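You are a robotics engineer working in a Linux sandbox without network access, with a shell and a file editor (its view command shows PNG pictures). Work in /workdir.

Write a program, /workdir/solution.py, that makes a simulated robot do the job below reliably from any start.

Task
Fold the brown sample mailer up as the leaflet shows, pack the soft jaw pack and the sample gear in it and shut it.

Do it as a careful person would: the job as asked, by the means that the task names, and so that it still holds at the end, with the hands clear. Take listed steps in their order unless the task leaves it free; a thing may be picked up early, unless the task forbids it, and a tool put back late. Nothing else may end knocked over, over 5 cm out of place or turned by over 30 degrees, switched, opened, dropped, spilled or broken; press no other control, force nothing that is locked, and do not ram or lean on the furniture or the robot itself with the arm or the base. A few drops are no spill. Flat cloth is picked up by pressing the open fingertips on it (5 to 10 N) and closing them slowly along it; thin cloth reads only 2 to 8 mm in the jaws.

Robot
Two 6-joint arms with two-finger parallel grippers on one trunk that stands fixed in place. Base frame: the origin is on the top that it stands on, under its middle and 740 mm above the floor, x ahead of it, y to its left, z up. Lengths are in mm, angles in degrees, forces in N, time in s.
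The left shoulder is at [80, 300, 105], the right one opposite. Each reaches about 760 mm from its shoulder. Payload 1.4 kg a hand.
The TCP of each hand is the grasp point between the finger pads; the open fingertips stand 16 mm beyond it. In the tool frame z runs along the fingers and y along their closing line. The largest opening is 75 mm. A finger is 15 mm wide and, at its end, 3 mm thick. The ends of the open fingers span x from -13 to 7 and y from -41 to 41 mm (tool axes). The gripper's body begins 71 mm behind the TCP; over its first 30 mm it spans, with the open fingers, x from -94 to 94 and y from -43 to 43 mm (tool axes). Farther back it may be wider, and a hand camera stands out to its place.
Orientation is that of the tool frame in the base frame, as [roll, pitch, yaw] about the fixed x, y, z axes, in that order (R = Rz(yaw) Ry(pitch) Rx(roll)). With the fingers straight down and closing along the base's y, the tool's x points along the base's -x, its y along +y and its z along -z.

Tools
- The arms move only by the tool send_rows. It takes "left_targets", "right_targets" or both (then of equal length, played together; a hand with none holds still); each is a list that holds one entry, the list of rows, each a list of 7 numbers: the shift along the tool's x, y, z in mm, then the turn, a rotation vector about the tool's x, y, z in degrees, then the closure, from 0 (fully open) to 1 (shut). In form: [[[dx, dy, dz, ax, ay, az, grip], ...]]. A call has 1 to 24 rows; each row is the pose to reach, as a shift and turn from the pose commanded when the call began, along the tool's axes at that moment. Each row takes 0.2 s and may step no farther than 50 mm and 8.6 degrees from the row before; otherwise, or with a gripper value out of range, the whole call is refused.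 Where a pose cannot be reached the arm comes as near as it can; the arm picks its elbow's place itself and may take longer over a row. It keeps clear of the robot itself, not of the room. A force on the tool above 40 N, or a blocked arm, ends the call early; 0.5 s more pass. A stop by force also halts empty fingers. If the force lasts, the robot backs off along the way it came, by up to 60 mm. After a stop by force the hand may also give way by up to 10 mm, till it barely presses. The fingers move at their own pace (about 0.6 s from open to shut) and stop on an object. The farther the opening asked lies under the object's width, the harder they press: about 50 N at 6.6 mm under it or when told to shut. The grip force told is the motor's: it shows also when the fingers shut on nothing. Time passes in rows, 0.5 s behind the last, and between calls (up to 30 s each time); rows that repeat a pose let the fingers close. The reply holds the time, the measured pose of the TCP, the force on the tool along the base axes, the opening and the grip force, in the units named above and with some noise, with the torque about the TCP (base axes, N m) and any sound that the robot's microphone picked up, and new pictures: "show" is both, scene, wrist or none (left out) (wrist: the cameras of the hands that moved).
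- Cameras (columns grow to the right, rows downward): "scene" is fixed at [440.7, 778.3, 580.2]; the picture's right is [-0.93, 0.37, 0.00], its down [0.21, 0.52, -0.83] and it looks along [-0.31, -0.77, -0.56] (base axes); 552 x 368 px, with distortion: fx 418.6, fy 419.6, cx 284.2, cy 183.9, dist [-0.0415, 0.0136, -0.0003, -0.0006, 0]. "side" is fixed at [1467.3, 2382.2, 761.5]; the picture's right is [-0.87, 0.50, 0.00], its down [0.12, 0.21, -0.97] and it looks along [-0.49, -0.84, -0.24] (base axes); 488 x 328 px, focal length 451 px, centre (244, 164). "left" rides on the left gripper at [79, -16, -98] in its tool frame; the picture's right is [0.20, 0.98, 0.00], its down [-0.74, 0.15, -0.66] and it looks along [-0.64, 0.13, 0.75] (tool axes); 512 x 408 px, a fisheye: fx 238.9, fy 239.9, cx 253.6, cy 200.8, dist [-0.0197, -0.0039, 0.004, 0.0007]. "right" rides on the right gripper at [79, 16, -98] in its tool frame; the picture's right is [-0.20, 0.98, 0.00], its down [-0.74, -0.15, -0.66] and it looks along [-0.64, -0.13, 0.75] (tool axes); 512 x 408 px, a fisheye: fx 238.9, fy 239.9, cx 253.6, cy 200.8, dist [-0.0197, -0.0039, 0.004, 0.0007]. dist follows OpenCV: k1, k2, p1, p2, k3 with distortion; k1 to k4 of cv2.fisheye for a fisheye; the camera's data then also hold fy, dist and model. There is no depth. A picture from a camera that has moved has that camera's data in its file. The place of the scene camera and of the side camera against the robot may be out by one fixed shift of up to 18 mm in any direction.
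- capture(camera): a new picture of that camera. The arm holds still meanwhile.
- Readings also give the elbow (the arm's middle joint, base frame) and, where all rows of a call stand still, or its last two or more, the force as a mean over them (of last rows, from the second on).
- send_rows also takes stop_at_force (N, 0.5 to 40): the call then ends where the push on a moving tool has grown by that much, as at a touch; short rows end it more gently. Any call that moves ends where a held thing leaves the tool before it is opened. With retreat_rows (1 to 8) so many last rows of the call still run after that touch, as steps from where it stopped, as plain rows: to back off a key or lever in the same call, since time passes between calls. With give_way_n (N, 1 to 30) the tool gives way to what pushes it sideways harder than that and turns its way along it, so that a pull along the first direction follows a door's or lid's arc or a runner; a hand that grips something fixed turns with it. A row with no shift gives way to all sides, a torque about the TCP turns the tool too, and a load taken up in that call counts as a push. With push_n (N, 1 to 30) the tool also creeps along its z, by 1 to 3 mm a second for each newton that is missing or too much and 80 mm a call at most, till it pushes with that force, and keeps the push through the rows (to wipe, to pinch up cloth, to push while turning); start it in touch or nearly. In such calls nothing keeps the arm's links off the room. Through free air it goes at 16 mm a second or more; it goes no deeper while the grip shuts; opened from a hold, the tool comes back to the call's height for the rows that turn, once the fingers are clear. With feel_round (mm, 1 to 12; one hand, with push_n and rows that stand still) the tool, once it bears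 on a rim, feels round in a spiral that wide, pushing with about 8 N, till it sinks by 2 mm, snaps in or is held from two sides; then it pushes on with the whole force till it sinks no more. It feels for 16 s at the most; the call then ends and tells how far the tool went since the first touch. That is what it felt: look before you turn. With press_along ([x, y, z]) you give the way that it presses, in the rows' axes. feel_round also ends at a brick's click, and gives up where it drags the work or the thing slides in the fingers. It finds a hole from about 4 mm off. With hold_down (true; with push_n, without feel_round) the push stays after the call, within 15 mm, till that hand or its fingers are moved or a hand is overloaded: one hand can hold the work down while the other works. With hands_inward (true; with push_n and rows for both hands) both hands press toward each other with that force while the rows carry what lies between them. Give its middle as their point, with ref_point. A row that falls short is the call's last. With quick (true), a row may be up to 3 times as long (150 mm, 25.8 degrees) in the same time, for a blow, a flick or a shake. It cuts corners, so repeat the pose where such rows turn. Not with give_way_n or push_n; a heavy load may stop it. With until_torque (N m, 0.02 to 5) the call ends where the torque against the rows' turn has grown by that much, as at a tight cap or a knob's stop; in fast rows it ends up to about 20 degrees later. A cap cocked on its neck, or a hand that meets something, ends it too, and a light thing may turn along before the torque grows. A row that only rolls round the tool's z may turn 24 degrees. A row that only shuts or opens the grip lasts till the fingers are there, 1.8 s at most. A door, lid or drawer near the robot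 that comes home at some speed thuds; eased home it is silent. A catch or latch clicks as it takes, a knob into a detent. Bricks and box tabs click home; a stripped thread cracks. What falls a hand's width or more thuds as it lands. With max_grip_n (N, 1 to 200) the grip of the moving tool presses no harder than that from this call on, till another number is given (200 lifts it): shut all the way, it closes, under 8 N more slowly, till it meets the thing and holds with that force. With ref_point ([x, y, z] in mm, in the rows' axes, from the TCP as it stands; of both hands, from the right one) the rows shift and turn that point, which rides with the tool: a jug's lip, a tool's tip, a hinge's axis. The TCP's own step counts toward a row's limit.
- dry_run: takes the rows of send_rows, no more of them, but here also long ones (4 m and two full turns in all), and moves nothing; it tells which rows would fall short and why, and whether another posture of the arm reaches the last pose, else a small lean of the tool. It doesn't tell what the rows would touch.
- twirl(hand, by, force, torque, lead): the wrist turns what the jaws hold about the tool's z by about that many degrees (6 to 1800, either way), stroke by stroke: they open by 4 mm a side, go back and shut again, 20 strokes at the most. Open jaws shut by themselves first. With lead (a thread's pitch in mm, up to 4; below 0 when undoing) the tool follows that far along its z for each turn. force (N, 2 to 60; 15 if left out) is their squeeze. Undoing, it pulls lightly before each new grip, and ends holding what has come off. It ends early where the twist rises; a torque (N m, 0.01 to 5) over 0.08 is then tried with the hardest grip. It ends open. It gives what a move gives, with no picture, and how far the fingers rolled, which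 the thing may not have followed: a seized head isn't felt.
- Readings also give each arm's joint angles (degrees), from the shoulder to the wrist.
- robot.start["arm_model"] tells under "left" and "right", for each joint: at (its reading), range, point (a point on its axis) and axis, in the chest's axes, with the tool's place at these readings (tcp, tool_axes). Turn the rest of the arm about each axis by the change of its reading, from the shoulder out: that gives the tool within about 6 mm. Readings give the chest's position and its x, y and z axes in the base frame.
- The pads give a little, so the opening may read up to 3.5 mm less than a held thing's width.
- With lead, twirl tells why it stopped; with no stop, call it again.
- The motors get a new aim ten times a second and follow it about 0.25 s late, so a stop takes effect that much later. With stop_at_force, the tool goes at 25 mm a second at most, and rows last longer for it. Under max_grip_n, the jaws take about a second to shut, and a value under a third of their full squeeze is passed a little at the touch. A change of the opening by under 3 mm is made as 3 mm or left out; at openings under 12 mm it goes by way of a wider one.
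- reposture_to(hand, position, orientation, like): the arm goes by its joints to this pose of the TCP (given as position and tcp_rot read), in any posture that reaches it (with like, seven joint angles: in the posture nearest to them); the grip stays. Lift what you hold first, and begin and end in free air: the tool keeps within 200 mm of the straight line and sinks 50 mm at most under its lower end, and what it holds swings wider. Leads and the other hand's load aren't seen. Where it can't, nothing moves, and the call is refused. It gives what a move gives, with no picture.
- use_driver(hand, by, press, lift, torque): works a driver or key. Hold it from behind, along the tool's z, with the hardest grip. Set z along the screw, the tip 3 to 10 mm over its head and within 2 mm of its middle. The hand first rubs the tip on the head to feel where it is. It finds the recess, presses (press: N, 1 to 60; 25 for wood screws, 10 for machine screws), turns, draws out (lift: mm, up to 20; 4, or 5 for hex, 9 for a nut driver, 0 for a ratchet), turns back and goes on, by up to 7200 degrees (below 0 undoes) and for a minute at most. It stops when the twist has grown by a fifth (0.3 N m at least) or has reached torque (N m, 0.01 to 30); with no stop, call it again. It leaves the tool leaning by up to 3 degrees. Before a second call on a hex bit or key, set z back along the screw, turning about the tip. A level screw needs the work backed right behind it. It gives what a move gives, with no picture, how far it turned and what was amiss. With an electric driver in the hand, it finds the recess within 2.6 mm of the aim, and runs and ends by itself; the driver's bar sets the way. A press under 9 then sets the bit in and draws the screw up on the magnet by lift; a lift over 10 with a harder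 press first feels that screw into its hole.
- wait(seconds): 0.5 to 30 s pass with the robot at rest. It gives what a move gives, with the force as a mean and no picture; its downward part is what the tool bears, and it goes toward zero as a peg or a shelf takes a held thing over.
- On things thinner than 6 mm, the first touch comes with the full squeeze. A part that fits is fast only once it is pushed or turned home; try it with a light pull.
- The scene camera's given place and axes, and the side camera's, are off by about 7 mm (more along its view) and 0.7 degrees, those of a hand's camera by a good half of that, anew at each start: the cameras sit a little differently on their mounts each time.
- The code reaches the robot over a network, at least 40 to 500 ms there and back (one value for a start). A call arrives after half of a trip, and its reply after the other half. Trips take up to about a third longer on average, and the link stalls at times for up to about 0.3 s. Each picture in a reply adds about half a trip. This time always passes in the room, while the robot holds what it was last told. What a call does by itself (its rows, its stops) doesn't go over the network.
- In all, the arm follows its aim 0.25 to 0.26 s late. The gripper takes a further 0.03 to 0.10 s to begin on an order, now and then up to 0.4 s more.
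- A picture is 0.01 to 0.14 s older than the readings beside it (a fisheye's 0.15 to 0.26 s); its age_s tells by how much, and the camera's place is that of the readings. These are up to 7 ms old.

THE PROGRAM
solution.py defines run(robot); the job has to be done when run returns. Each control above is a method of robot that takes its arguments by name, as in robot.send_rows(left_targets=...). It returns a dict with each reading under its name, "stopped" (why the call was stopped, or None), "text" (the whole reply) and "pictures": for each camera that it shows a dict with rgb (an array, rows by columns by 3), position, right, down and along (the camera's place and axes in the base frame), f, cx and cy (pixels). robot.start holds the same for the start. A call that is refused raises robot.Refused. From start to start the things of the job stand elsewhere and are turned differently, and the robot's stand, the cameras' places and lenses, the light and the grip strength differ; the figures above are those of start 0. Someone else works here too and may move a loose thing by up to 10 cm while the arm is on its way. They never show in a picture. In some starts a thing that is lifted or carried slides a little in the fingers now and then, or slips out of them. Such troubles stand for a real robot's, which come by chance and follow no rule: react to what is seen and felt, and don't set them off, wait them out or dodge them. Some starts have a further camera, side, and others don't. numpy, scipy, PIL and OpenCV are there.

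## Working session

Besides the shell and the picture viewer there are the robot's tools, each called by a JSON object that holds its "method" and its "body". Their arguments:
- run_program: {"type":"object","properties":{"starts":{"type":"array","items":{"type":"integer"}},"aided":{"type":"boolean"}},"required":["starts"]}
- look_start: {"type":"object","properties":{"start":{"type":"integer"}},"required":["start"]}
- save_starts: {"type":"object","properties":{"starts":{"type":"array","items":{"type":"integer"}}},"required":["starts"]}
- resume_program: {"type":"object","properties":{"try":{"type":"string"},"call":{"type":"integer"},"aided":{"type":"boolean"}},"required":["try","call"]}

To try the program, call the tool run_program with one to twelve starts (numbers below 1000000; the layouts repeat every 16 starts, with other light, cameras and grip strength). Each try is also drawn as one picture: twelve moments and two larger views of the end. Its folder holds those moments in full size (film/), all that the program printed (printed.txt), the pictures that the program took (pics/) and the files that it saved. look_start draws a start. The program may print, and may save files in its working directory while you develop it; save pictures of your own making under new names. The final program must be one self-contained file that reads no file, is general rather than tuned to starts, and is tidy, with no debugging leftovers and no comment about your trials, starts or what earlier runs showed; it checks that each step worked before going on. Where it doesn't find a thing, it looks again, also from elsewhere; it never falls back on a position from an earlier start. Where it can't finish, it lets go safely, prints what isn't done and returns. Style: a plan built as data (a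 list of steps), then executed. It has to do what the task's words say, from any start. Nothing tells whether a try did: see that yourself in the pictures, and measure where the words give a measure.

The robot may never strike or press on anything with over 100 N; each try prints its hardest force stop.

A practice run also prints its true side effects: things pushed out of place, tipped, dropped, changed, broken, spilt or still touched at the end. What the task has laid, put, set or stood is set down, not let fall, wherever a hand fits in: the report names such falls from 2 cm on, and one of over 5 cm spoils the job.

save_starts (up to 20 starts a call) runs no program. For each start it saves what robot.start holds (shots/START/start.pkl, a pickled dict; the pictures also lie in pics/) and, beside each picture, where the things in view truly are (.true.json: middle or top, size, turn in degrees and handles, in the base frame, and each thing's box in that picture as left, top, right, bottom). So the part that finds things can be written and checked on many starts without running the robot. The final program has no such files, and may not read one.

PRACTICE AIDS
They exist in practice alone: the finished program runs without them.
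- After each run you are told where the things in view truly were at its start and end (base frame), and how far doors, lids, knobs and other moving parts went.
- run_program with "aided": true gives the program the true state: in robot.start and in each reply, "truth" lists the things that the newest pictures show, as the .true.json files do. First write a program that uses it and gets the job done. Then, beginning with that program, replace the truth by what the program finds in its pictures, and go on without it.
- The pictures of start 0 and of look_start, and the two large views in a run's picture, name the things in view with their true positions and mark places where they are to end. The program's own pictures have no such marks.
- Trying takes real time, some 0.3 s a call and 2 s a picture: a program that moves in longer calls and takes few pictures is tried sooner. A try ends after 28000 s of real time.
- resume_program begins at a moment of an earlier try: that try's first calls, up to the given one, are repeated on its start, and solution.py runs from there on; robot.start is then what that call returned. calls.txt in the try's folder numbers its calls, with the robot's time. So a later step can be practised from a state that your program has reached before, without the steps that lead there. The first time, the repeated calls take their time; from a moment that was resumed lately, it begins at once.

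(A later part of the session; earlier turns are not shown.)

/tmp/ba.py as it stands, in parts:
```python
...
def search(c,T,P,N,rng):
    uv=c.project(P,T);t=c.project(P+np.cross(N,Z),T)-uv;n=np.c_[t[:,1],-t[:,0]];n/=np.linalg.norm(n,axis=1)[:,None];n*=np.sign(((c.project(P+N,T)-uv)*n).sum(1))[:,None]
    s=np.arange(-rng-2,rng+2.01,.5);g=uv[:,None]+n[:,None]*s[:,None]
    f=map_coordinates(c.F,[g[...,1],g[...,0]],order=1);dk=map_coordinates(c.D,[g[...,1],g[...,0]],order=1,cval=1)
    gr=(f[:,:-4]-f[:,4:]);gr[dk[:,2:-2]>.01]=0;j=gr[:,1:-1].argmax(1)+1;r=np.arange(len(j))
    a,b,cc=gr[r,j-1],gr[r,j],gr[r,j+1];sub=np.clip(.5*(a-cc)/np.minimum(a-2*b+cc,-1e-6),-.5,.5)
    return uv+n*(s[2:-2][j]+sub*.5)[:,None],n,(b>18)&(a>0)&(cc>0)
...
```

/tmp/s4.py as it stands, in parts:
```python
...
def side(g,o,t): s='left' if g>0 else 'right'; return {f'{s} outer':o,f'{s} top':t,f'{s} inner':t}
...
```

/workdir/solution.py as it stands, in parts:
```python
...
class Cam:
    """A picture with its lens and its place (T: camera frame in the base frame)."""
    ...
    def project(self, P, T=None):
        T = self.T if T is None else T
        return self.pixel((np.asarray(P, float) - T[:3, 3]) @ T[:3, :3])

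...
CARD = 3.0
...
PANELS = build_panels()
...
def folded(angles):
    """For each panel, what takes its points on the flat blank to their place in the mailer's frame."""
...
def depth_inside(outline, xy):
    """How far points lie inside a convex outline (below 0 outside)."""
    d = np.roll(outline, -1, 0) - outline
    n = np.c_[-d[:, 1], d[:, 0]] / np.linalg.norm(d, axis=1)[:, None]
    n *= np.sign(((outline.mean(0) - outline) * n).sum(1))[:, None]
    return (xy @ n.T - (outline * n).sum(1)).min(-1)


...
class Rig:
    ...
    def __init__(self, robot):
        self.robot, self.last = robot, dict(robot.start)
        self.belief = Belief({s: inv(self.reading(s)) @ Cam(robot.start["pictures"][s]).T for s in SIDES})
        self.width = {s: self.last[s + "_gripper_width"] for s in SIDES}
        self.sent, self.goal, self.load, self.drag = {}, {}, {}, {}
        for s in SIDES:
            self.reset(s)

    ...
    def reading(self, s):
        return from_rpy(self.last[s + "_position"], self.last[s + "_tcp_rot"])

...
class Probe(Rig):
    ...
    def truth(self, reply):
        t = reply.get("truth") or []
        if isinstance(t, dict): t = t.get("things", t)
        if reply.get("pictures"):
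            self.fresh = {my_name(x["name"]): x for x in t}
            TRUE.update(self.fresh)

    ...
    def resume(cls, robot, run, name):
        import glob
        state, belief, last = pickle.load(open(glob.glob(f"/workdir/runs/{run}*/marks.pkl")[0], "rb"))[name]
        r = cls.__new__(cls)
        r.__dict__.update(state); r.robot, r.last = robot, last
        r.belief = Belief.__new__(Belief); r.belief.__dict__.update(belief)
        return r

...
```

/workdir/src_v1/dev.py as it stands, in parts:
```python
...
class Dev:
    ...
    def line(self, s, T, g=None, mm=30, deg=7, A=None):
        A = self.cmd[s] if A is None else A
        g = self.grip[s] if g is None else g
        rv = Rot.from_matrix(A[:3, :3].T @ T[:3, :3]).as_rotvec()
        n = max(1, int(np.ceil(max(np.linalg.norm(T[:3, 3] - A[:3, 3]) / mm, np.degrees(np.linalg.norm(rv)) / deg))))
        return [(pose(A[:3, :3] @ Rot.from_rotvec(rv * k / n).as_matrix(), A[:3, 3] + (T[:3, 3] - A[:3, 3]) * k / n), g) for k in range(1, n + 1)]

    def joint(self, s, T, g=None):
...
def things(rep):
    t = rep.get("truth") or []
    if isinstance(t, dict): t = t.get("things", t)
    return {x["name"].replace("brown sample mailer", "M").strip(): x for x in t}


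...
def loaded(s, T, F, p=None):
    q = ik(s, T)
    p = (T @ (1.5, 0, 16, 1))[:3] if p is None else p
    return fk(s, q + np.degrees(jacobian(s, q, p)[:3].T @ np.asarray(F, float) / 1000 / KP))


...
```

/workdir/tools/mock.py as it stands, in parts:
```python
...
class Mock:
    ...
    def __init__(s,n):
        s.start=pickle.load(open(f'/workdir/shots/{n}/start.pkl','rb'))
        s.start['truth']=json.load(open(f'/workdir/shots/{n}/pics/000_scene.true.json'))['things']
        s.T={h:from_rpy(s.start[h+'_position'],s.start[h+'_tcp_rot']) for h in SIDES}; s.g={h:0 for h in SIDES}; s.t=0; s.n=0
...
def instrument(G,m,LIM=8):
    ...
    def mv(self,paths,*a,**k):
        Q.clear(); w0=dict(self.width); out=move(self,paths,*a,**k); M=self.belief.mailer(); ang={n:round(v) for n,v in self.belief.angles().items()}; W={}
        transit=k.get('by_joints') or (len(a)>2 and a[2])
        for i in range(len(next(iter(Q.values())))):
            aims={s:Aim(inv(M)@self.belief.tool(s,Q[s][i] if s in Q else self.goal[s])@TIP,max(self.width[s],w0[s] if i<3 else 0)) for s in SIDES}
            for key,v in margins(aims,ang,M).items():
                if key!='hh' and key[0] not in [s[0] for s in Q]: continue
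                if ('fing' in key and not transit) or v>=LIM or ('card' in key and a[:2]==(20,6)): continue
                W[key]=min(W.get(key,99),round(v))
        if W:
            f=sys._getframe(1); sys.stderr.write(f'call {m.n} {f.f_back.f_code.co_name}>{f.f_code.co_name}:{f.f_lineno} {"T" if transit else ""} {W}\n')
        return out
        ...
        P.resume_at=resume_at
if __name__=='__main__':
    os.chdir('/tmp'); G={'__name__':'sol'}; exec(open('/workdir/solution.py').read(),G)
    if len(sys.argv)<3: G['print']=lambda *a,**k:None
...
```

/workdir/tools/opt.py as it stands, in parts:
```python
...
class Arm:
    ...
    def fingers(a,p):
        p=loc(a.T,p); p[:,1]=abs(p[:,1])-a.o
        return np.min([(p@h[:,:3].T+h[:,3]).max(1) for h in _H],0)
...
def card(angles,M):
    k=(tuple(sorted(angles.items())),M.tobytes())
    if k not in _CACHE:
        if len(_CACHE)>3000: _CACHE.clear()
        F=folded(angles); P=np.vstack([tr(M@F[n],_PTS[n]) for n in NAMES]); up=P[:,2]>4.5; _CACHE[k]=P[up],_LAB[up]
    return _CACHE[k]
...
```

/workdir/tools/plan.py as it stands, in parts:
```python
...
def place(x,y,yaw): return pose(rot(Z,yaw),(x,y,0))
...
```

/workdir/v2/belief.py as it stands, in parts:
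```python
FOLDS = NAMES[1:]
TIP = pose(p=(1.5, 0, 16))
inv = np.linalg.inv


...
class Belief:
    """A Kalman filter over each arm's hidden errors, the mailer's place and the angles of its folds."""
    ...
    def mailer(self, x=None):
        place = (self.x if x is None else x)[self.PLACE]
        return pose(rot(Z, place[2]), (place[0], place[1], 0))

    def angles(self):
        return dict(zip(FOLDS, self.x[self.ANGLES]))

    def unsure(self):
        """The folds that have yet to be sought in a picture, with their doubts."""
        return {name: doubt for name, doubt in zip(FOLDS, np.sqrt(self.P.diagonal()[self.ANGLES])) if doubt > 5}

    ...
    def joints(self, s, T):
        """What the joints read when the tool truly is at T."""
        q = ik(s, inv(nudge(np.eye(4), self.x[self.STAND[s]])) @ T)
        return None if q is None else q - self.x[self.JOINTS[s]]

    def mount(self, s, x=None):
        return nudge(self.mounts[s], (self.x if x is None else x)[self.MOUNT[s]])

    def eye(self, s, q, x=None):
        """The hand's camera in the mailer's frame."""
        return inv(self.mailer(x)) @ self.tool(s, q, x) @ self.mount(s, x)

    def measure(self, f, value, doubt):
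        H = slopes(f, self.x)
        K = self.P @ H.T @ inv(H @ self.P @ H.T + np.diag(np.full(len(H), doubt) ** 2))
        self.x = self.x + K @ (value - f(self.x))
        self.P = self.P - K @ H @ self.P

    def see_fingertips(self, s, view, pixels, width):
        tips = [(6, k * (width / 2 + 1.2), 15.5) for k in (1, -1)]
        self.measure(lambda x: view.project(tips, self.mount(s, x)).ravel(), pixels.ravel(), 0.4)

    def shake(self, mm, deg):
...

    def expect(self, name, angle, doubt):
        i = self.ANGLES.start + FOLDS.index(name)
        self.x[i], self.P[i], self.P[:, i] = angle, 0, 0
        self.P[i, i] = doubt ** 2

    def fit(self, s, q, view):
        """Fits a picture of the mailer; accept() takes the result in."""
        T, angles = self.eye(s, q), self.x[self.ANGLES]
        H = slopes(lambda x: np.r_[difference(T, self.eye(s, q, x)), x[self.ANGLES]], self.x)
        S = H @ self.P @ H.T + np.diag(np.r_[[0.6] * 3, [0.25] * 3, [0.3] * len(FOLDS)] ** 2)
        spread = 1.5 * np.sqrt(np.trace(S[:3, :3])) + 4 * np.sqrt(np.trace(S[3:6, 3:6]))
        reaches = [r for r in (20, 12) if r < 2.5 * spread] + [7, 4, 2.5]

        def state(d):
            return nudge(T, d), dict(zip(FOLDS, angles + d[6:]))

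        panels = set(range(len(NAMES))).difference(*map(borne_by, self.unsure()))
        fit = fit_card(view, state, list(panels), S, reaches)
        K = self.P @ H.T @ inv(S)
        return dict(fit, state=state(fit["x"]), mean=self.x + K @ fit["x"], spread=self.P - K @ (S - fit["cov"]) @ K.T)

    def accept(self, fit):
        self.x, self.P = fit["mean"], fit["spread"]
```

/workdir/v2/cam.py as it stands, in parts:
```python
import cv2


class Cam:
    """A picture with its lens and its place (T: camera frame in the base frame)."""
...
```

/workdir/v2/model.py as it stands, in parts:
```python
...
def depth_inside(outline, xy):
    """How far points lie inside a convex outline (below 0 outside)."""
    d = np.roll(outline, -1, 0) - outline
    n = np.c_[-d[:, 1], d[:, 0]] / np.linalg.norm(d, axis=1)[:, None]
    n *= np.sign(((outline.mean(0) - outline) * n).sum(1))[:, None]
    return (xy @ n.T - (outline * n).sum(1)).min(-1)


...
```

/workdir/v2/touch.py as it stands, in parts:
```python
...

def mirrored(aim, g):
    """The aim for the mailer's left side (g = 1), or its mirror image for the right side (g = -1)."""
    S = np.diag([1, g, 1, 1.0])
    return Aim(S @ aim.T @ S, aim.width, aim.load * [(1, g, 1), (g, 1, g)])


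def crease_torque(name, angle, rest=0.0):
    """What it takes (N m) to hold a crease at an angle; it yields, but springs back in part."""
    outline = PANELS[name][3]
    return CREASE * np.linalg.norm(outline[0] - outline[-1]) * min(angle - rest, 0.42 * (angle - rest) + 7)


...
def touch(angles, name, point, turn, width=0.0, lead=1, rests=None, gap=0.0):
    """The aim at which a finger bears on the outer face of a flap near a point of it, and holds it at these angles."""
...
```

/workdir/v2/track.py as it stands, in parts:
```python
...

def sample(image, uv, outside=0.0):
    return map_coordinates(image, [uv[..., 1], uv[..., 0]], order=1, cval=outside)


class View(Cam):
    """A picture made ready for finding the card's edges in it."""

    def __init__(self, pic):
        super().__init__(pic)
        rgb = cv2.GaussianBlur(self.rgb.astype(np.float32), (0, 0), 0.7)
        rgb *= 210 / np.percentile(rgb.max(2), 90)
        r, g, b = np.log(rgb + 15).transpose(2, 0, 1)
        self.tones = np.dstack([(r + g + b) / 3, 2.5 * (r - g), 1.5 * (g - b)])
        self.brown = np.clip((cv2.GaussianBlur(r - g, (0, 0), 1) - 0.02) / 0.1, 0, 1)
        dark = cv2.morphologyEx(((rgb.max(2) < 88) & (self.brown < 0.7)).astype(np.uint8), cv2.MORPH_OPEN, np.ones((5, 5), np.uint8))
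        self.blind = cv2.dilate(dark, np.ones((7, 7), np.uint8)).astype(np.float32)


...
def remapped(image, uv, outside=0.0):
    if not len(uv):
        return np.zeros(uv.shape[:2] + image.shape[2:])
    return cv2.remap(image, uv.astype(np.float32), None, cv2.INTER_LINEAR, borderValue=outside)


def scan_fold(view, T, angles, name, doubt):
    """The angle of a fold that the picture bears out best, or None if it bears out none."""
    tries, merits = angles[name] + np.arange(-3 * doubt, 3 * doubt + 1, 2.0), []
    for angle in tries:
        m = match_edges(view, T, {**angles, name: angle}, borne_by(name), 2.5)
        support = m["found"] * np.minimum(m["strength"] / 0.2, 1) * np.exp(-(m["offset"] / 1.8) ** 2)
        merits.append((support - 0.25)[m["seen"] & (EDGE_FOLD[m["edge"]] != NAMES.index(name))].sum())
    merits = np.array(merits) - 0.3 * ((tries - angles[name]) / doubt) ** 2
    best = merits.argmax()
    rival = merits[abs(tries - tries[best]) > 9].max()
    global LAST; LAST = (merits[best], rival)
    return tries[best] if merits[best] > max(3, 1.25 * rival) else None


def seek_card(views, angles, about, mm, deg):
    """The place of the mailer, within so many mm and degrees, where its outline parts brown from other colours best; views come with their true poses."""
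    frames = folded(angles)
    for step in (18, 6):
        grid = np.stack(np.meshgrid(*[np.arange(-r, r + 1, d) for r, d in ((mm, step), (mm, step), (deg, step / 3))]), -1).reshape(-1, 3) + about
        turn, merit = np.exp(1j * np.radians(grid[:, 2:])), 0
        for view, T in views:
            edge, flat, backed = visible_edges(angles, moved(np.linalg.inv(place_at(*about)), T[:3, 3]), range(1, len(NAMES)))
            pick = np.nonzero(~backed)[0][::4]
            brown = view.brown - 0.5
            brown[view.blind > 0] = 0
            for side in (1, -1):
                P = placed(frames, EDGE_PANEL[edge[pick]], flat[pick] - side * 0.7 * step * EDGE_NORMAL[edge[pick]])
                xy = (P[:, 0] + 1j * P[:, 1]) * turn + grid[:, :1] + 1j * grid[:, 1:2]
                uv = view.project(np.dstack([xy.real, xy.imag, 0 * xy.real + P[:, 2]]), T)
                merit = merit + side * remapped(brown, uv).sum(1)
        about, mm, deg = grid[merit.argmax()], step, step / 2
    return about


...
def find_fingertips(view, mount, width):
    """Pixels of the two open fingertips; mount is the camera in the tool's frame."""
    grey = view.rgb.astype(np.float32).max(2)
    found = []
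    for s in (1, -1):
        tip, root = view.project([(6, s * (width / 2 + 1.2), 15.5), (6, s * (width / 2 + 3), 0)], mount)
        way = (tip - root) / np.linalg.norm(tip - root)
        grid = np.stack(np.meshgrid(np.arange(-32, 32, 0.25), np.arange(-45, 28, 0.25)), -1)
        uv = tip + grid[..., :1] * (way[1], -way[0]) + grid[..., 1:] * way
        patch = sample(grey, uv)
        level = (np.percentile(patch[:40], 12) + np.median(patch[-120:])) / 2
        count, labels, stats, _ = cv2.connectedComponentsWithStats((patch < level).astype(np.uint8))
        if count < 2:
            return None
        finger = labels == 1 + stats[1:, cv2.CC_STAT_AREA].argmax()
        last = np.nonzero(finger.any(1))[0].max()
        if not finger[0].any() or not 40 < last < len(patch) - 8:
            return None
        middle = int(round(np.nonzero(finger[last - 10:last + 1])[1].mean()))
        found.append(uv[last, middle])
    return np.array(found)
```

```bash
cd /workdir; cat > v2/kin.py <<'E'
"""Folds the brown sample mailer, packs the soft jaw pack and the sample gear in it, and shuts it.

Lengths are in mm, angles in degrees, forces in N. The mailer's frame lies in the middle of its base, with x towards the front wall.
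The hands' cameras follow the card's edges, which also tells how far the arms are from where they read.
"""
import re
from collections import namedtuple

import cv2
import numpy as np
from numpy.linalg import inv, norm
from scipy.spatial.transform import Rotation

# ---------------------------------------------------------------- Poses and the arms' kinematics

SIDES = ("left", "right")
OTHER = {"left": "right", "right": "left"}
SIGN = {"left": 1, "right": -1}
X, Y, Z = np.eye(3)
LO = np.array([-148, -88, 2, -88, 2, -118.0])
HI = np.array([173, 118, 175, 88, 178, 118.0])


def rot(axis, deg):
    K, a = np.cross(np.eye(3), axis), np.radians(deg)[..., None, None]
    return np.eye(3) + np.sin(a) * K + (1 - np.cos(a)) * (K @ K)


def pose(R=np.eye(3), p=(0, 0, 0)):
    T = np.zeros(R.shape[:-2] + (4, 4))
    T[..., :3, :3], T[..., :3, 3], T[..., 3, 3] = R, p, 1
    return T


def place_at(x, y, yaw):
    return pose(rot(Z, yaw), (x, y, 0))


def moved(T, p):
    return np.asarray(p, float) @ T[:3, :3].T + T[:3, 3]


def nudge(T, x):
    """T shifted by x[:3] and turned by x[3:] in its own axes."""
    return T @ pose(Rotation.from_rotvec(np.radians(x[3:6])).as_matrix(), x[:3])


def difference(A, B):
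    """The nudge that takes A to B."""
    D = inv(A) @ B
    return np.r_[D[:3, 3], np.degrees(Rotation.from_matrix(D[:3, :3]).as_rotvec())]


def between(A, B, t):
    return nudge(A, difference(A, B) * t)


def apart(A, B):
    """The distance and the angle between two poses."""
    return norm(difference(A, B).reshape(2, 3), axis=1)


def wrapped(deg):
    return (deg + 180) % 360 - 180


def links(side, q):
    """The frames of upper arm, forearm, wrist, the wrist's centre and tool; q may be a stack of joint angles."""
    g, q = SIGN[side], np.asarray(q).T
    frames = [pose(rot(Z, -g * q[0]), (60, 300 * g, 105)) @ pose(rot(Y, q[1]), (20, 0, 0))]
    for step in (pose(rot(Y, q[2]), (0, 0, 264)), pose(rot(Y, q[3]), (-60, 0, 245)), pose(rot(X, g * (90 - q[4])), (0, 0, 74)),
                 pose(rot(Z, -g * q[5])) @ pose(p=(44, 0, 166.3))):
        frames.append(frames[-1] @ step)
    return frames


def fk(side, q):
    return links(side, q)[-1]


def ik(side, T):
    """The joint angles for a pose of the tool; NaN if it is too far away."""
    g = SIGN[side]
    W = moved(T, (-44, 0, -166.3)) - (60, 300 * g, 105)
    yaw = np.degrees(np.arctan2(W[1], W[0]))
    R = rot(Z, -yaw) @ T[:3, :3]
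    pitch, swing = np.degrees(np.arctan2(R[0, 2], R[2, 2])) % 360, -np.degrees(np.arcsin(R[1, 2]))
    R = (rot(Y, pitch) @ rot(X, swing)).T @ R
    r, _, h = (np.hypot(W[0], W[1]) - 20, 0, W[2]) - rot(Y, pitch) @ (0, 0, 74)
    a, b = 264.0, np.hypot(245, 60)
    cosine = (r * r + h * h - a * a - b * b) / (2 * a * b)
    bend = np.arccos(cosine) if abs(cosine) <= 1 else np.nan
    shoulder = np.degrees(np.arctan2(r, h) - np.arctan2(b * np.sin(bend), a + b * np.cos(bend)))
    elbow = np.degrees(bend + np.arctan2(60, 245))
    return np.array([-g * yaw, shoulder, elbow, pitch - shoulder - elbow, 90 - g * swing, -g * np.degrees(np.arctan2(R[1, 0], R[0, 0]))])


TIP = pose(p=(1.5, 0, 16))


def jacobian(side, q):
    """Shift (mm) and turn (rad) of the point between the fingertips per radian of each joint."""
    g, (*frames, tool) = SIGN[side], links(side, q)
    axes = [-g * Z, *(F[:3, 1] for F in frames[:3]), -g * frames[3][:3, 0], -g * frames[3][:3, 2]]
    points = [(60, 300 * g, 0), *(F[:3, 3] for F in frames), frames[3][:3, 3]]
    return np.c_[np.cross(axes, (tool @ TIP)[:3, 3] - np.array(points)), axes].T


def hand(p, yaw, ahead=0.0, aside=0.0):
    """Fingertips at p, the camera looking along yaw; the fingers lean ahead, then to their left."""
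    return pose(rot(Z, yaw) @ rot(X, aside) @ rot(Y, 180 - ahead), p)
E
python3 - <<'E'
import re
s=open('/workdir/v2/cam.py').read().replace('import cv2\n\n\n','# ---------------------------------------------------------------- Cameras\n\n\n').replace('np.linalg.norm','norm')
open('/workdir/v2/cam.py','w').write(s)
s=open('/workdir/v2/track.py').read()
s=s[s.index('def sample('):].replace('np.linalg.norm','norm').replace('np.linalg.inv','inv').replace("    global LAST; LAST = (merits[best], rival)\n","")
s=s[s.index('class View'):]
s=s.replace("patch = sample(grey, uv)","patch = remapped(grey, uv)")
open('/workdir/v2/track.py','w').write('# ---------------------------------------------------------------- Finding the card in pictures\n\n\n'+s)
s=open('/workdir/v2/model.py').read().replace('np.linalg.norm','norm')
open('/workdir/v2/model.py','w').write('# ---------------------------------------------------------------- The mailer\n\n'+s)
s=open('/workdir/v2/belief.py').read().replace('TIP = pose(p=(1.5, 0, 16))\ninv = np.linalg.inv\n','')
s=s.replace('''        q = ik(s, inv(nudge(np.eye(4), self.x[self.STAND[s]])) @ T)
        return None if q is None else q - self.x[self.JOINTS[s]]''','''        return ik(s, inv(nudge(np.eye(4), self.x[self.STAND[s]])) @ T) - self.x[self.JOINTS[s]]''')
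s=s.replace('''        place = (self.x if x is None else x)[self.PLACE]
        return pose(rot(Z, place[2]), (place[0], place[1], 0))''','''        return place_at(*(self.x if x is None else x)[self.PLACE])''')
open('/workdir/v2/belief.py','w').write('# ---------------------------------------------------------------- What is known of the arms and the mailer\n\n'+s)
A={};B={}
exec(open('/workdir/src/kin.py').read(),A); exec(open('/workdir/v2/kin.py').read(),B)
import numpy as np
q=np.array([10,20,80,40,70,30.])
for s in('left','right'):
    T=A['fk'](s,q); print(abs(T-B['fk'](s,q)).max(),abs(B['ik'](s,T)-q).max(),abs(A['jacobian'](s,q,(T@B['TIP'])[:3,3])-B['jacobian'](s,q)).max(),B['fk'](s,np.array([q,q])).shape)
E
```

```text
5.684341886080802e-14 1.4210854715202004e-14 8.526512829121202e-14 (2, 4, 4)
5.684341886080802e-14 1.4210854715202004e-14 8.526512829121202e-14 (2, 4, 4)
```

```bash
cd /workdir; cat > v2/room.py <<'E'
# ---------------------------------------------------------------- Room to move


class Trouble(Exception):
    """A step has gone wrong; it may be tried again."""


def rod(a, b, radius):
    """Balls (x, y, z, radius) that stand for a rod."""
    count = int(norm(np.subtract(b, a)) / max(1.4 * radius, 9)) + 2
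    return np.c_[np.linspace(a, b, count), np.full(count, radius)]


FINGER_BALLS = np.vstack([rod((r - back, r, z), (7 - r, r, z), r) for z, back, r in
                          [(14, 5, 2), (4, 14, 2.5), (-7, 23, 4), (-20, 35, 6), (-35, 55, 9), (-51, 92, 11)]])
HAND_BALLS = np.vstack([rod((-81, y, -74), (-6, y, -74), 14) for y in (-32, 0, 32)] + [rod((10, 0, -118), (60, 0, -110), 12), rod((84, -16, -108), (84, 16, -108), 17)])
LINK_BALLS = [(4, rod((-44, 0, -105), (-44, 0, -190), 31)), (2, rod((-30, 0, 74), (-80, 0, 74), 36)), (2, rod((0, -12, 0), (0, 12, 0), 36)),
              (1, rod((-60, 0, 40), (-60, 0, 245), 30)), (0, rod((0, 0, 0), (0, 0, 264), 36))]
FIXED_BALLS = np.vstack([rod((0, 0, 25), (0, 0, 50), 47), rod((0, 0, 90), (0, 0, 520), 22)] + [rod((60, y, 20), (60, y, 100), 48) for y in (300, -300)])


def arm_balls(side, q, width):
    """For a stack of joint angles: the balls of fingers, hand, wrist (three parts), forearm and upper arm."""
    frames = links(side, q)
    finger = FINGER_BALLS + np.multiply.outer(width * np.ones(len(q)), (0, 0.5, 0, 0))[:, None]
    parts = [(4, np.concatenate([finger, finger * (1, -1, 1, 1)], 1)), (4, HAND_BALLS)] + LINK_BALLS
    out = []
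    for link, balls in parts:
        balls = balls + np.zeros((len(q), 1, 1))
        balls[..., :3] = balls[..., :3] @ frames[link][:, :3, :3].transpose(0, 2, 1) + frames[link][:, None, :3, 3]
        out.append(balls)
    return out


def ball_gaps(a, b):
    """How far each of the balls a is from the nearest of the balls b."""
    square = (a[..., :3] ** 2).sum(-1)[..., None] + (b[..., :3] ** 2).sum(-1)[..., None, :] - 2 * a[..., :3] @ b[..., :3].swapaxes(-1, -2)
    return (np.sqrt(abs(square)) - b[..., None, :, 3]).min(-1) - a[..., 3]


class Room:
    """What one arm has to keep clear of: the table with the things at its sides, the robot, these balls and the standing card."""

    def __init__(self, side, balls, mailer=np.eye(4), angles=()):
        self.side, self.balls = side, np.vstack([FIXED_BALLS, *balls])
        self.panels = [(inv(mailer @ F), PANELS[name][3]) for name, F in folded(dict(angles)).items() if abs(F - np.eye(4)).max() > 3]

    def gaps(self, q, width):
        """The gap round each ball of the arm, the fingers' first, for a stack of joint angles."""
        *parts, upper = arm_balls(self.side, q, width)
        balls = np.concatenate(parts, 1)
        P = balls[..., :3]
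        gap = np.minimum(P[..., 2] - np.where(abs(P[..., 1]) > 350, 40, CARD), np.where(abs(P[..., 1]) < 300, P[..., 0] + 50, 999))
        for frame, outline in self.panels:
            p = moved(frame, P)
            gap = np.minimum(gap, np.hypot(p[..., 2] - CARD / 2, np.minimum(depth_inside(outline, p[..., :2]), 0)) - CARD / 2)
        gap = np.minimum(gap - balls[..., 3], ball_gaps(balls, self.balls))
        own = ball_gaps(np.concatenate(parts[:2], 1), np.concatenate([parts[-1], upper], 1))
        gap[:, :own.shape[1]] = np.minimum(gap[:, :own.shape[1]], own + 10)
        return gap

    def ease(self, q, width):
        """How far these joint angles keep from the joints' limits, and all but the fingers from what is in the room."""
        limits = np.minimum(q - LO - (0, 50, 20, 0, 15, 0), HI - q - (0, 0, 20, 0, 15, 0)).min()
        return -999 if np.isnan(q).any() else min(limits, self.gaps(q, width)[:, 2 * len(FINGER_BALLS):].min())

    def route(self, qa, qb, widths):
        """Joint angles and openings along a clear way from qa to qb: straight, or bent at three knots by a random search."""
        times, rng = np.array([0, 0.2, 0.5, 0.8, 1]), np.random.default_rng(0)
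        straight = qa + np.outer(times, qb - qa)

        def rate(knots):
            lengths = norm(np.diff(knots, axis=0) * (6, 6, 6, 4, 3.5, 2), axis=1) + 1
            t = np.interp(np.linspace(0, lengths.sum(), int(lengths.sum() / 14) + 3), np.r_[0, lengths.cumsum()], times)
            q, width = np.array([np.interp(t, times, joint) for joint in knots.T]).T, np.interp(t, (0, 1), widths)
            gap = self.gaps(q, width)
            least = gap.min(1)
            wanted = np.minimum(18, np.minimum(least[0] + 0.1 * np.arange(len(t)) ** 2, least[-1] + 0.1 * np.arange(len(t))[::-1] ** 2))
            return (np.maximum(24 - gap, 0) ** 3).sum() / 400 + lengths.sum(), (least - wanted).min(), q, width

        best, centre = rate(straight), straight
        for turn in range(30):
            if best[1] > -1 - turn / 3:
                return best[2:]
            spread = 16 * 0.85 ** (turn % 10)
            tries = centre + np.pad(spread * (rng.normal(size=(16, 1, 6)) + rng.normal(size=(16, 3, 6))) * 0.7, ((0, 0), (1, 1), (0, 0)))
            tries[:, 1:-1] = np.clip(tries[:, 1:-1], LO + 7, HI - 7)
            rated = sorted(((rate(knots), knots) for knots in [centre, *tries]), key=lambda pair: pair[0][0])
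            centre = np.average([knots for _, knots in rated[:3]], 0, (4, 2, 1))
            best = max([best, rated[0][0]], key=lambda result: result[1])
        raise Trouble(f"no clear way for the {self.side} hand")
E
cat > v2/rig.py <<'E'
# ---------------------------------------------------------------- Moving and looking

STIFFNESS = np.array([80, 80, 80, 10, 10, 10.0])
FRICTION = np.array([0.2, 0.4, 0.4, 0.3, 0.3, 0.35])
LONGEST_LEAD = 92
GOOD_FIT = 0.5

# In the mailer's frame: the pose of the point between the fingertips, the opening, and the force and the torque (N m) to press with.
Aim = namedtuple("Aim", "T width load", defaults=[np.zeros((2, 3))])


def pressing(aim, force, at=None):
    """The aim with a further force, which acts at a point or else between the fingertips."""
    lever = np.zeros(3) if at is None else np.asarray(at) - aim.T[:3, 3]
    return aim._replace(load=aim.load + [force, np.cross(lever, force) / 1000])


def shifted(aim, by):
    return aim._replace(T=pose(p=by) @ aim.T)


def raised(aim, by):
    return shifted(aim, (0, 0, by))


def backed(aim, by):
    """The aim drawn back along the fingers."""
    return Aim(aim.T @ pose(p=(0, 0, -by)), aim.width)


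def mirrored(aim, g):
    """The aim for the mailer's left side (g = 1), or its mirror image for the right side (g = -1)."""
    S = np.diag([1, g, 1, 1.0])
    return Aim(S @ aim.T @ S, aim.width, aim.load * [(1, g, 1), (g, 1, g)])


class Rig:
    """Moves the fingertips to true places in the mailer's frame, and keeps the belief up to date."""

    def __init__(self, robot):
        self.robot, self.last, self.clicks, self.things = robot, dict(robot.start), 0, {}
        self.belief = Belief({s: inv(self.reading(s)) @ Cam(robot.start["pictures"][s]).T for s in SIDES})
        self.width = {s: self.opening(s) for s in SIDES}
        self.sent, self.goal, self.load, self.drag = {}, {}, {}, {}
        self.settle()

    def call(self, name, **args):
        try:
            reply = getattr(self.robot, name)(**args)
        except self.robot.Refused as refusal:
            raise Trouble(f"{name} was refused: {refusal}")
        self.last.update(reply)
        self.clicks += sum(line.count("click") for line in reply["text"].split("\n") if line.startswith("heard"))
        return reply

    def reading(self, s):
        return pose(Rotation.from_euler("xyz", self.last[s + "_tcp_rot"], degrees=True).as_matrix(), self.last[s + "_position"])

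    def joints(self, s):
        return ik(s, self.reading(s))

    def opening(self, s):
        return self.last[s + "_gripper_width"]

    def tips(self, s):
        """Where the point between the fingertips is now, in the mailer's frame."""
        return inv(self.belief.mailer()) @ self.belief.tool(s, self.joints(s)) @ TIP

    def aim(self, s):
        """The aim that the hand was last sent to."""
        M = self.belief.mailer()
        return Aim(inv(M) @ self.belief.tool(s, self.goal[s]) @ TIP, self.width[s], self.load[s] @ M[:3, :3])

    def on_table(self, T, width):
        """The aim for a pose that is given in the robot's frame."""
        return Aim(inv(self.belief.mailer()) @ T, width)

    def settle(self):
        """Makes the poses that the arms are in their commanded poses."""
        for s in SIDES:
            self.sent[s], self.goal[s], self.load[s], self.drag[s] = self.reading(s), self.joints(s), np.zeros((2, 3)), np.zeros(6)
            self.call("reposture_to", hand=s, position=list(self.last[s + "_position"]), orientation=list(self.last[s + "_tcp_rot"]))

    def tool(self, T):
        return self.belief.mailer() @ T @ inv(TIP)

    def solve(self, s, T):
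        q = self.belief.joints(s, self.tool(T))
        if not ((LO < q) & (q < HI)).all():
            raise Trouble(f"the {s} hand cannot reach {self.tool(T)[:3, 3].round()}")
        return q

    def ease(self, aims, card=False):
        """How easily the hands reach their lists of aims; with card, the standing card counts too."""
        return min(Room(s, [], self.belief.mailer(), self.belief.angles() if card else {}).ease(np.array([ik(s, self.tool(a.T)) for a in path]), path[0].width)
                   for s, path in aims.items())

    def travel(self, s, aim, **options):
        """Goes to an aim through free air."""
        M, other = self.belief.mailer(), OTHER[s]
        balls = [part[0] for part in arm_balls(other, [ik(other, self.tool(self.tips(other)))], self.opening(other))]
        balls += [(x, y, 0, thing.size[0] / 2 + 4) for thing, (x, y, _) in self.things.items()]
        self.solve(s, aim.T)
        q, widths = Room(s, balls, M, self.belief.angles()).route(ik(s, self.tool(self.aim(s).T)), ik(s, self.tool(aim.T)), (self.width[s], aim.width))
        way = [Aim(inv(M) @ T @ TIP, width) for T, width in zip(fk(s, q), widths)]
        self.move({s: way[:0:-2][::-1] + [aim]}, 48, 12, **options)

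    def move(self, paths, mm=25, deg=6, **options):
        """Plays a list of aims for each hand, in step with each other, at so many mm and degrees a row."""
        rows, here = {s: [] for s in paths}, {s: self.aim(s) for s in paths}
        try:
            for k in range(max(map(len, paths.values()))):
                there = {s: path[min(k, len(path) - 1)] for s, path in paths.items()}
                count = int(np.ceil(max(max(*apart(here[s].T, there[s].T) / (mm, deg), norm(here[s].load - there[s].load) / 5, 0.5) for s in paths)))
                for s, (a, b) in ((s, (here[s], there[s])) for s in paths):
                    for t in np.arange(1, count + 1) / count:
                        load = (a.load + (b.load - a.load) * t) @ self.belief.mailer()[:3, :3].T
                        rows[s].append((self.command(s, self.solve(s, between(a.T, b.T, t)), load), b.width))
                here = there
            self.send(rows, **options)
        except Trouble:
            self.settle()
            raise

    def command(self, s, q, load):
        """The pose to command so that the soft joints come to q while the fingertips press with that load."""
        self.drag[s] = np.clip(self.drag[s] + (q - self.goal[s]) / 0.5, -1, 1)
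        self.goal[s], self.load[s] = q, load
        J = jacobian(s, q)
        lead = J.T @ np.r_[load[0] / 1000, load[1]] / STIFFNESS
        lead /= max(1, norm(J[:3] @ lead) / LONGEST_LEAD)
        return fk(s, np.clip(q + np.degrees(lead) + FRICTION * self.drag[s], LO + 0.5, HI - 0.5))

    def send(self, rows, **options):
        """Sends poses with openings, cut into steps and calls that the robot takes."""
        steps, before = {s: [] for s in rows}, dict(self.sent)
        for row in zip(*rows.values()):
            count = 1 + int(max(max(apart(before[s], T) / (48, 8.4)) for s, (T, _) in zip(rows, row)))
            for s, (T, width) in zip(rows, row):
                steps[s] += [(between(before[s], T, t), width) for t in np.arange(1, count + 1) / count]
                before[s] = T
        total = len(steps[next(iter(steps))])
        for k in range(0, total, 24):
            targets = {}
            for s, part in steps.items():
                targets[s + "_targets"] = [[[*difference(self.sent[s], T).tolist(), float(np.clip(1 - width / 75, 0, 1))] for T, width in part[k:k + 24]]]
                self.sent[s], self.width[s] = part[k:k + 24][-1]
            reply = self.call("send_rows", **targets, **options)
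            let_slip = re.match(r"stopped in row (\d+).*left the tool", reply["stopped"] or "")
            if let_slip:
                rest = {s: steps.get(s, [(self.sent[s], self.width[s])] * total)[min(k + int(let_slip[1]), total) - 1:] for s in SIDES}
                self.sent = {s: self.reading(s) for s in SIDES}
                return self.send(rest)
            if reply["stopped"] or "out of reach" in reply["text"]:
                raise Trouble(reply["stopped"] or "a pose was out of reach")

    def wait(self, seconds):
        self.call("wait", seconds=seconds)

    def picture(self, s):
        """A picture from a hand's camera, with the joints' readings and the camera's true pose."""
        view = View(self.call("capture", camera=s)["pictures"][s])
        view.side, view.joints = s, self.joints(s)
        view.T = self.belief.mailer() @ self.belief.eye(s, view.joints)
        return view

    def look(self, s):
        return self.study(self.picture(s))

    def study(self, view):
        """Takes in what a picture shows of the mailer, with the folds that are yet to be sought; False if it doesn't fit."""
        belief = self.belief
        fit = belief.fit(view)
        if fit["score"] < GOOD_FIT:
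            return False
        (eye, angles), sought = fit["state"], belief.unsure()
        for name, doubt in sought.items():
            angle = None if PANELS[name][0] in belief.unsure() else scan_fold(view, eye, angles, name, doubt)
            if angle is not None:
                angles[name] = angle
                belief.expect(name, angle, 2)
        belief.accept(fit if sought == belief.unsure() else belief.fit(view))
        return True

    def seek(self, views, mm, deg):
        """Finds the mailer anew, within so many mm and degrees of where it was."""
        before = self.belief.x.copy(), self.belief.P.copy()
        self.belief.put(seek_card(views, self.belief.angles(), self.belief.place(), mm, deg), 12, 4)
        if any([self.study(view) for view in views]):
            return True
        self.belief.x, self.belief.P = before
        return False
E
python3 - <<'E'
s=open('/workdir/v2/belief.py').read()
s=s.replace('''    def angles(self):''','''    def place(self):
        return self.x[self.PLACE].copy()

    def angles(self):''')
s=s.replace('''    def expect(self, name, angle, doubt):
        i = self.ANGLES.start + FOLDS.index(name)
        self.x[i], self.P[i], self.P[:, i] = angle, 0, 0
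        self.P[i, i] = doubt ** 2
''','''    def assume(self, i, value, doubt):
        self.x[i], self.P[i], self.P[:, i] = value, 0, 0
        self.P[i, i] = doubt ** 2

    def put(self, place, mm, deg):
        for k, doubt in enumerate((mm, mm, deg)):
            self.assume(self.PLACE.start + k, place[k], doubt)

    def expect(self, name, angle, doubt):
        self.assume(self.ANGLES.start + FOLDS.index(name), angle, doubt)
''')
s=s.replace('''    def fit(self, s, q, view):
        """Fits a picture of the mailer; accept() takes the result in."""
''','''    def fit(self, view):
        """Fits a picture of the mailer; accept() takes the result in."""
        s, q = view.side, view.joints
''')
s=s.replace('''    def see_fingertips(self, s, view, pixels, width):
        tips = [(6, k * (width / 2 + 1.2), 15.5) for k in (1, -1)]
        self.measure(lambda x: view.project(tips, self.mount(s, x)).ravel(), pixels.ravel(), 0.4)
''','''    def see_fingertips(self, view, width):
        """Takes in where a picture shows the open fingertips."""
        tips, pixels = [(6, k * (width / 2 + 1.2), 15.5) for k in (1, -1)], find_fingertips(view, self.mount(view.side), width)
        if pixels is not None:
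            self.measure(lambda x: view.project(tips, self.mount(view.side, x)).ravel(), pixels.ravel(), 0.4)
''')
open('/workdir/v2/belief.py','w').write(s)
s=open('/workdir/v2/track.py').read()
s=s.replace("; views come with their true poses.",".").replace("for view, T in views:","for view in views:").replace("moved(inv(place_at(*about)), T[:3, 3])","moved(inv(place_at(*about)), view.T[:3, 3])").replace("0 * xy.real + P[:, 2]]), T)","0 * xy.real + P[:, 2]]))")
s=s.replace("max(3, 1.25 * rival)","max(7, 1.25 * rival)")
open('/workdir/v2/track.py','w').write(s)
s=open('/workdir/v2/touch.py').read()
a=s.index('def mirrored'); b=s.index('def crease_torque')
open('/workdir/v2/touch.py','w').write('# ---------------------------------------------------------------- Bearing on flaps\n\n'+s[:a]+s[b:].replace('np.linalg.norm','norm'))
E
cat > v2/dbg.py <<'E'
import pickle, copy, glob, time, os, sys
np.set_printoptions(precision=1, suppress=True, linewidth=200)
LOG, MARKS, TRUE, SWAP = [], {}, {}, {"left": "right", "right": "left"}
VERBOSE = os.path.exists("/workdir/verbose")


def my_name(n):
    n = n.replace("brown sample mailer", "").strip()
    if not n: return "M"
    w = [SWAP.get(x, x) for x in n.split() if x != "wall"]
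    if "wing" in w: w = [x for x in w if x != "lid"]
    if "tuck" in w: w = ["tuck"]
    return " ".join(w)


def short(n):
    return n if " " not in n else "".join(w[0] for w in n.split())


Plain = Rig


class Rig(Plain):
    n, tag, t0 = 0, "", time.time()

    def __init__(self, robot):
        self.fresh, self.notes = {}, []
        if os.path.exists("/workdir/resume.txt"):
            run, name = open("/workdir/resume.txt").read().split()
            state, belief, last = pickle.load(open(glob.glob(f"/workdir/runs/{run}_*/marks.pkl")[0], "rb"))[name]
            self.__dict__.update(state); self.robot, self.last = robot, last
            self.things = {globals()[k]: v for k, v in self.things.items()}
            self.belief = Belief.__new__(Belief); self.belief.__dict__.update(belief)
        else:
            Plain.__init__(self, robot)

    def call(self, name, **args):
        self.n += 1
        reply = Plain.call(self, name, **args)
        t = reply.get("truth") or []
        if isinstance(t, dict): t = t.get("things", t)
        if reply.get("pictures"):
            self.fresh = {my_name(x["name"]): x for x in t}; TRUE.update(self.fresh)
        for l in reply["text"].split("\n"):
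            if any(w in l for w in ("stopped", "heard", "out of reach")): self.note(f"{self.n}!{l[:70]}")
        d = {k: v for k, v in reply.items() if k not in ("arm_model", "pictures", "truth")}
        LOG.append(dict(n=self.n, tag=self.tag, name=name, d=d, x=self.belief.x.copy(), P=self.belief.P.copy() if reply.get("pictures") else None, mounts=self.belief.mounts,
                        pics={s: {k: v for k, v in p.items() if k != "rgb"} for s, p in (reply.get("pictures") or {}).items()}, fresh=self.fresh if reply.get("pictures") else {},
                        goal=dict(self.goal), width=dict(self.width), load=dict(self.load), clock=time.time()))
        return reply

    def note(self, text):
        self.notes.append(text)

    def study(self, view):
        fit = self.belief.fit; seen = []
        self.belief.fit = lambda v: seen.append(fit(v)) or seen[-1]
        try: ok = Plain.study(self, view)
        finally: del self.belief.fit
        f = seen[-1]; LOG[-1].setdefault("fits", []).append((view.side, f["score"], int(f["seen"].sum()), self.belief.x.copy()))
        if not ok or f["score"] < 0.6: self.note(f"{self.n}{view.side[0]}:{f['score']:.2f}/{f['seen'].sum()}")
        return ok

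    def spy(self, s, tag=""):
        """a picture only for the log (does not count as a look)"""
        self.picture(s); told = self.__dict__.setdefault("told", {}); o = []
        for n in FOLDS:
            if n in self.fresh and abs(self.fresh[n]["now"] - told.get(n, 0)) >= 2:
                told[n] = self.fresh[n]["now"]; o.append(f"{short(n)}={told[n]:.0f}")
        T = self.tips(s)[:3, 3]; v = lambda a: ",".join(f"{x:.0f}" for x in a)
        self.note(f"\n   {self.n} {tag} {s[0]}({v(T)}) e({v(T - self.aim(s).T[:3, 3])}) w{self.opening(s)} " + " ".join(o))

    def status(self):
        o, A, U = [], self.belief.angles(), self.belief.unsure(); told = self.__dict__.setdefault("told", {})
        if "M" in TRUE:
            e = self.belief.place() - (*TRUE["M"]["centre"][:2], TRUE["M"]["yaw"] - 90); e[2] = (e[2] + 90) % 180 - 90
            if abs(e).max() > 8 or abs(e[2]) > 2.5 or TRUE["M"]["tilt"]: o.append(f"Merr{e} tilt{TRUE['M']['tilt']}")
        for n in FOLDS:
            v = TRUE[n]["now"] if n in TRUE else A[n]
            wrong = abs(v - A[n]) > 4 or n in U
            if abs(v - told.get(n, 0)) >= 3 or wrong != told.get(n + "?", False):
                told[n], told[n + "?"] = v, wrong; o.append(f"{short(n)}={v:.0f}" + (f"[{A[n]:.0f}{'?' * (n in U)}]" if wrong else ""))
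        o += self.notes; self.notes = []
        return " ".join(o)

    def mark(self, name):
        state = {k: v for k, v in self.__dict__.items() if k not in ("robot", "belief", "last")}
        state["things"] = {[k for k, g in globals().items() if g is t][0]: v for t, v in self.things.items()}
        MARKS[str(name)] = copy.deepcopy((state, self.belief.__dict__, {k: v for k, v in self.last.items() if k != "pictures"}))

    def save(self):
        pickle.dump(LOG, open("log.pkl", "wb")); pickle.dump(MARKS, open("marks.pkl", "wb"))
        print(f"real {time.time() - self.t0:.0f}s cpu {time.process_time():.0f}s")
E
cat > v2/p1.py <<'E'
def park(rig, *sides):
    for s in sides:
        rig.travel(s, rig.on_table(hand((285, 300 * SIGN[s], 150), -85 * SIGN[s], 25), 75))


def calibrate(rig, s):
    g = SIGN[s]
    rig.travel(s, rig.on_table(hand((270, 200 * g, 160), -90 * g, 15), 75))
    view = rig.picture(s)
    rig.belief.see_fingertips(view, rig.opening(s))
    ok = rig.seek([view], 130, 60)
    print(s, ok, rig.status())
    for k, (x, y, z, yaw, ahead, aside) in enumerate([(285, 170, 90, 80, 15, 0), (335, 150, 70, 115, 20, 15), (245, 160, 70, 55, 10, -20), (315, 150, 60, 90, 25, 0)]):
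        rig.travel(s, rig.on_table(hand((x, 0.6 * rig.belief.place()[1] + g * y, z), -g * yaw, ahead, g * aside), 75))
        view = rig.picture(s)
        if k == 3: rig.belief.see_fingertips(view, rig.opening(s))
        rig.study(view)
    print(rig.status())
    rig.travel(s, rig.on_table(hand((260, 330 * g, 150), -85 * g, 0), 75))
    rig.picture(s)
    name = "soft jaw pack" if g > 0 else "sample gear"
    if name in TRUE:
        x, y, _ = TRUE[name]["centre"]
        yaw = max(range(-135, 136, 45), key=lambda yaw: rig.ease({s: [rig.on_table(hand((x, y, z), yaw), 75) for z in (5, 80)]}))
        rig.travel(s, rig.on_table(hand((x, y, 80), yaw), 75))
        rig.picture(s)
    park(rig, s)


def run(robot):
    rig = Rig(robot)
    try:
        rig.belief.put((250, 0, 0), 100, 30)
        for s in SIDES:
            calibrate(rig, s)
        for s in SIDES:
            rig.look(s)
        print(rig.status(), rig.belief.x[:6], rig.belief.x[18:24])
    finally:
        rig.save()
E
cat > tools/mk2.sh <<'E'
#!/bin/bash
# usage: mk2.sh a b c -> solution.py from v2/a.py v2/b.py ...
cd /workdir; : > solution.py
for f in "$@"; do cat v2/$f.py >> solution.py; [ "$f" != "${@: -1}" ] && printf '\n\n' >> solution.py; done
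python3 -m py_compile solution.py
E
chmod +x tools/mk2.sh
cat > tools/mock2.py <<'E'
"""Kinematic mock for v2: no vision; beliefs are taken as true. usage: mock2.py start..."""
import sys,os,pickle,json,time,numpy as np
from scipy.spatial.transform import Rotation as Rot
def load(n):
    G={'__name__':'sol'}; exec(open('/workdir/solution.py').read(),G); pose=G['pose']
    class Mock:
        class Refused(Exception): pass
        def __init__(s,n):
            s.start=pickle.load(open(f'/workdir/shots/{n}/start.pkl','rb'))
            T={t['name']:t for c in ('scene','left','right','side') if os.path.exists(f'/workdir/shots/{n}/pics/000_{c}.true.json') for t in json.load(open(f'/workdir/shots/{n}/pics/000_{c}.true.json'))['things']}
            s.truth=T
            s.T={h:pose(Rot.from_euler('xyz',s.start[h+'_tcp_rot'],degrees=True).as_matrix(),s.start[h+'_position']) for h in G['SIDES']}; s.g={h:0 for h in s.T}; s.t=0; s.n=0
        def rep(s):
            s.n+=1; d=dict(s.start); d['time']=round(s.t,1); d['text']='heard: click'*0; d['stopped']=None; d['pictures']={}
            for h in s.T:
                d[h+'_position']=list(s.T[h][:3,3]); d[h+'_tcp_rot']=list(Rot.from_matrix(s.T[h][:3,:3]).as_euler('xyz',degrees=True)); d[h+'_gripper_width']=75*(1-s.g[h])
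            return d
        def reposture_to(s,**k): return s.rep()
        def send_rows(s,left_targets=None,right_targets=None,**k):
            for h,r in (('left',left_targets),('right',right_targets)):
                if r: n=len(r[0]); r=r[0][-1]; s.T[h]=G['nudge'](s.T[h],np.array(r)); s.g[h]=r[6]
            s.t+=.5+.2*n; return s.rep()
        def capture(s,camera): d=s.rep(); d['pictures']={camera:s.start['pictures'][camera]}; return d
        def wait(s,seconds): s.t+=seconds; return s.rep()
    m=Mock(n); R=G['Rig']; t=m.truth['brown sample mailer']; place=(*t['centre'][:2],t['yaw']-90); first=[1]
    def study(self,view):
        for k in self.belief.unsure(): self.belief.expect(k,self.belief.angles()[k],1)
        return True
    def seek(self,*a):
        if first: self.belief.put(place,1,1); first.pop()
        return study(self,None)
    R.study,R.seek=study,seek; G['Belief'].see_fingertips=lambda *a:None; R.save=lambda s:None
    route=G['Room'].route; m.slow=[]
    def timed(self,qa,qb,w):
        t0=time.time(); f=sys._getframe(2); where=f'{f.f_back.f_code.co_name}>{f.f_code.co_name}:{f.f_lineno}'
        q,ws=route(self,qa,qb,w); g=self.gaps(q,ws).min(1); dt=time.time()-t0
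        if dt>0.5 or g.min()<9: print(f'   route {where} {self.side} {dt:.1f}s n={len(q)} gap {g[0]:.0f}/{g.min():.0f}/{g[-1]:.0f}')
        return q,ws
    G['Room'].route=timed
    return G,m
if __name__=='__main__':
    os.chdir('/tmp')
    for n in map(int,sys.argv[1:]):
        G,m=load(n); G['TRUE'].update({k:v for k,v in m.truth.items() if 'mailer' not in k}); t0=time.time()
        if os.environ.get('QUIET'): G['print']=lambda *a,**k:None
        if os.path.exists('/workdir/tools/mockhook.py'): exec(open('/workdir/tools/mockhook.py').read())
        G['run'](m); print('mock',n,'done',m.n,'calls',round(m.t),'s; real',round(time.time()-t0))
E
tools/mk2.sh kin cam model track belief room rig dbg p1 && QUIET=1 OMP_NUM_THREADS=1 python3 tools/mock2.py $(seq 0 15)
```

```text
mock 0 done 34 calls 50 s; real 1
mock 1 done 34 calls 50 s; real 1
mock 2 done 36 calls 51 s; real 1
mock 3 done 36 calls 53 s; real 1
mock 4 done 34 calls 50 s; real 1
mock 5 done 34 calls 44 s; real 1
mock 6 done 34 calls 42 s; real 1
mock 7 done 34 calls 46 s; real 1
mock 8 done 37 calls 57 s; real 1
mock 9 done 34 calls 42 s; real 1
mock 10 done 36 calls 52 s; real 1
mock 11 done 34 calls 46 s; real 1
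mock 12 done 35 calls 49 s; real 1
mock 13 done 35 calls 44 s; real 1
mock 14 done 34 calls 47 s; real 1
mock 15 done 34 calls 49 s; real 1
```

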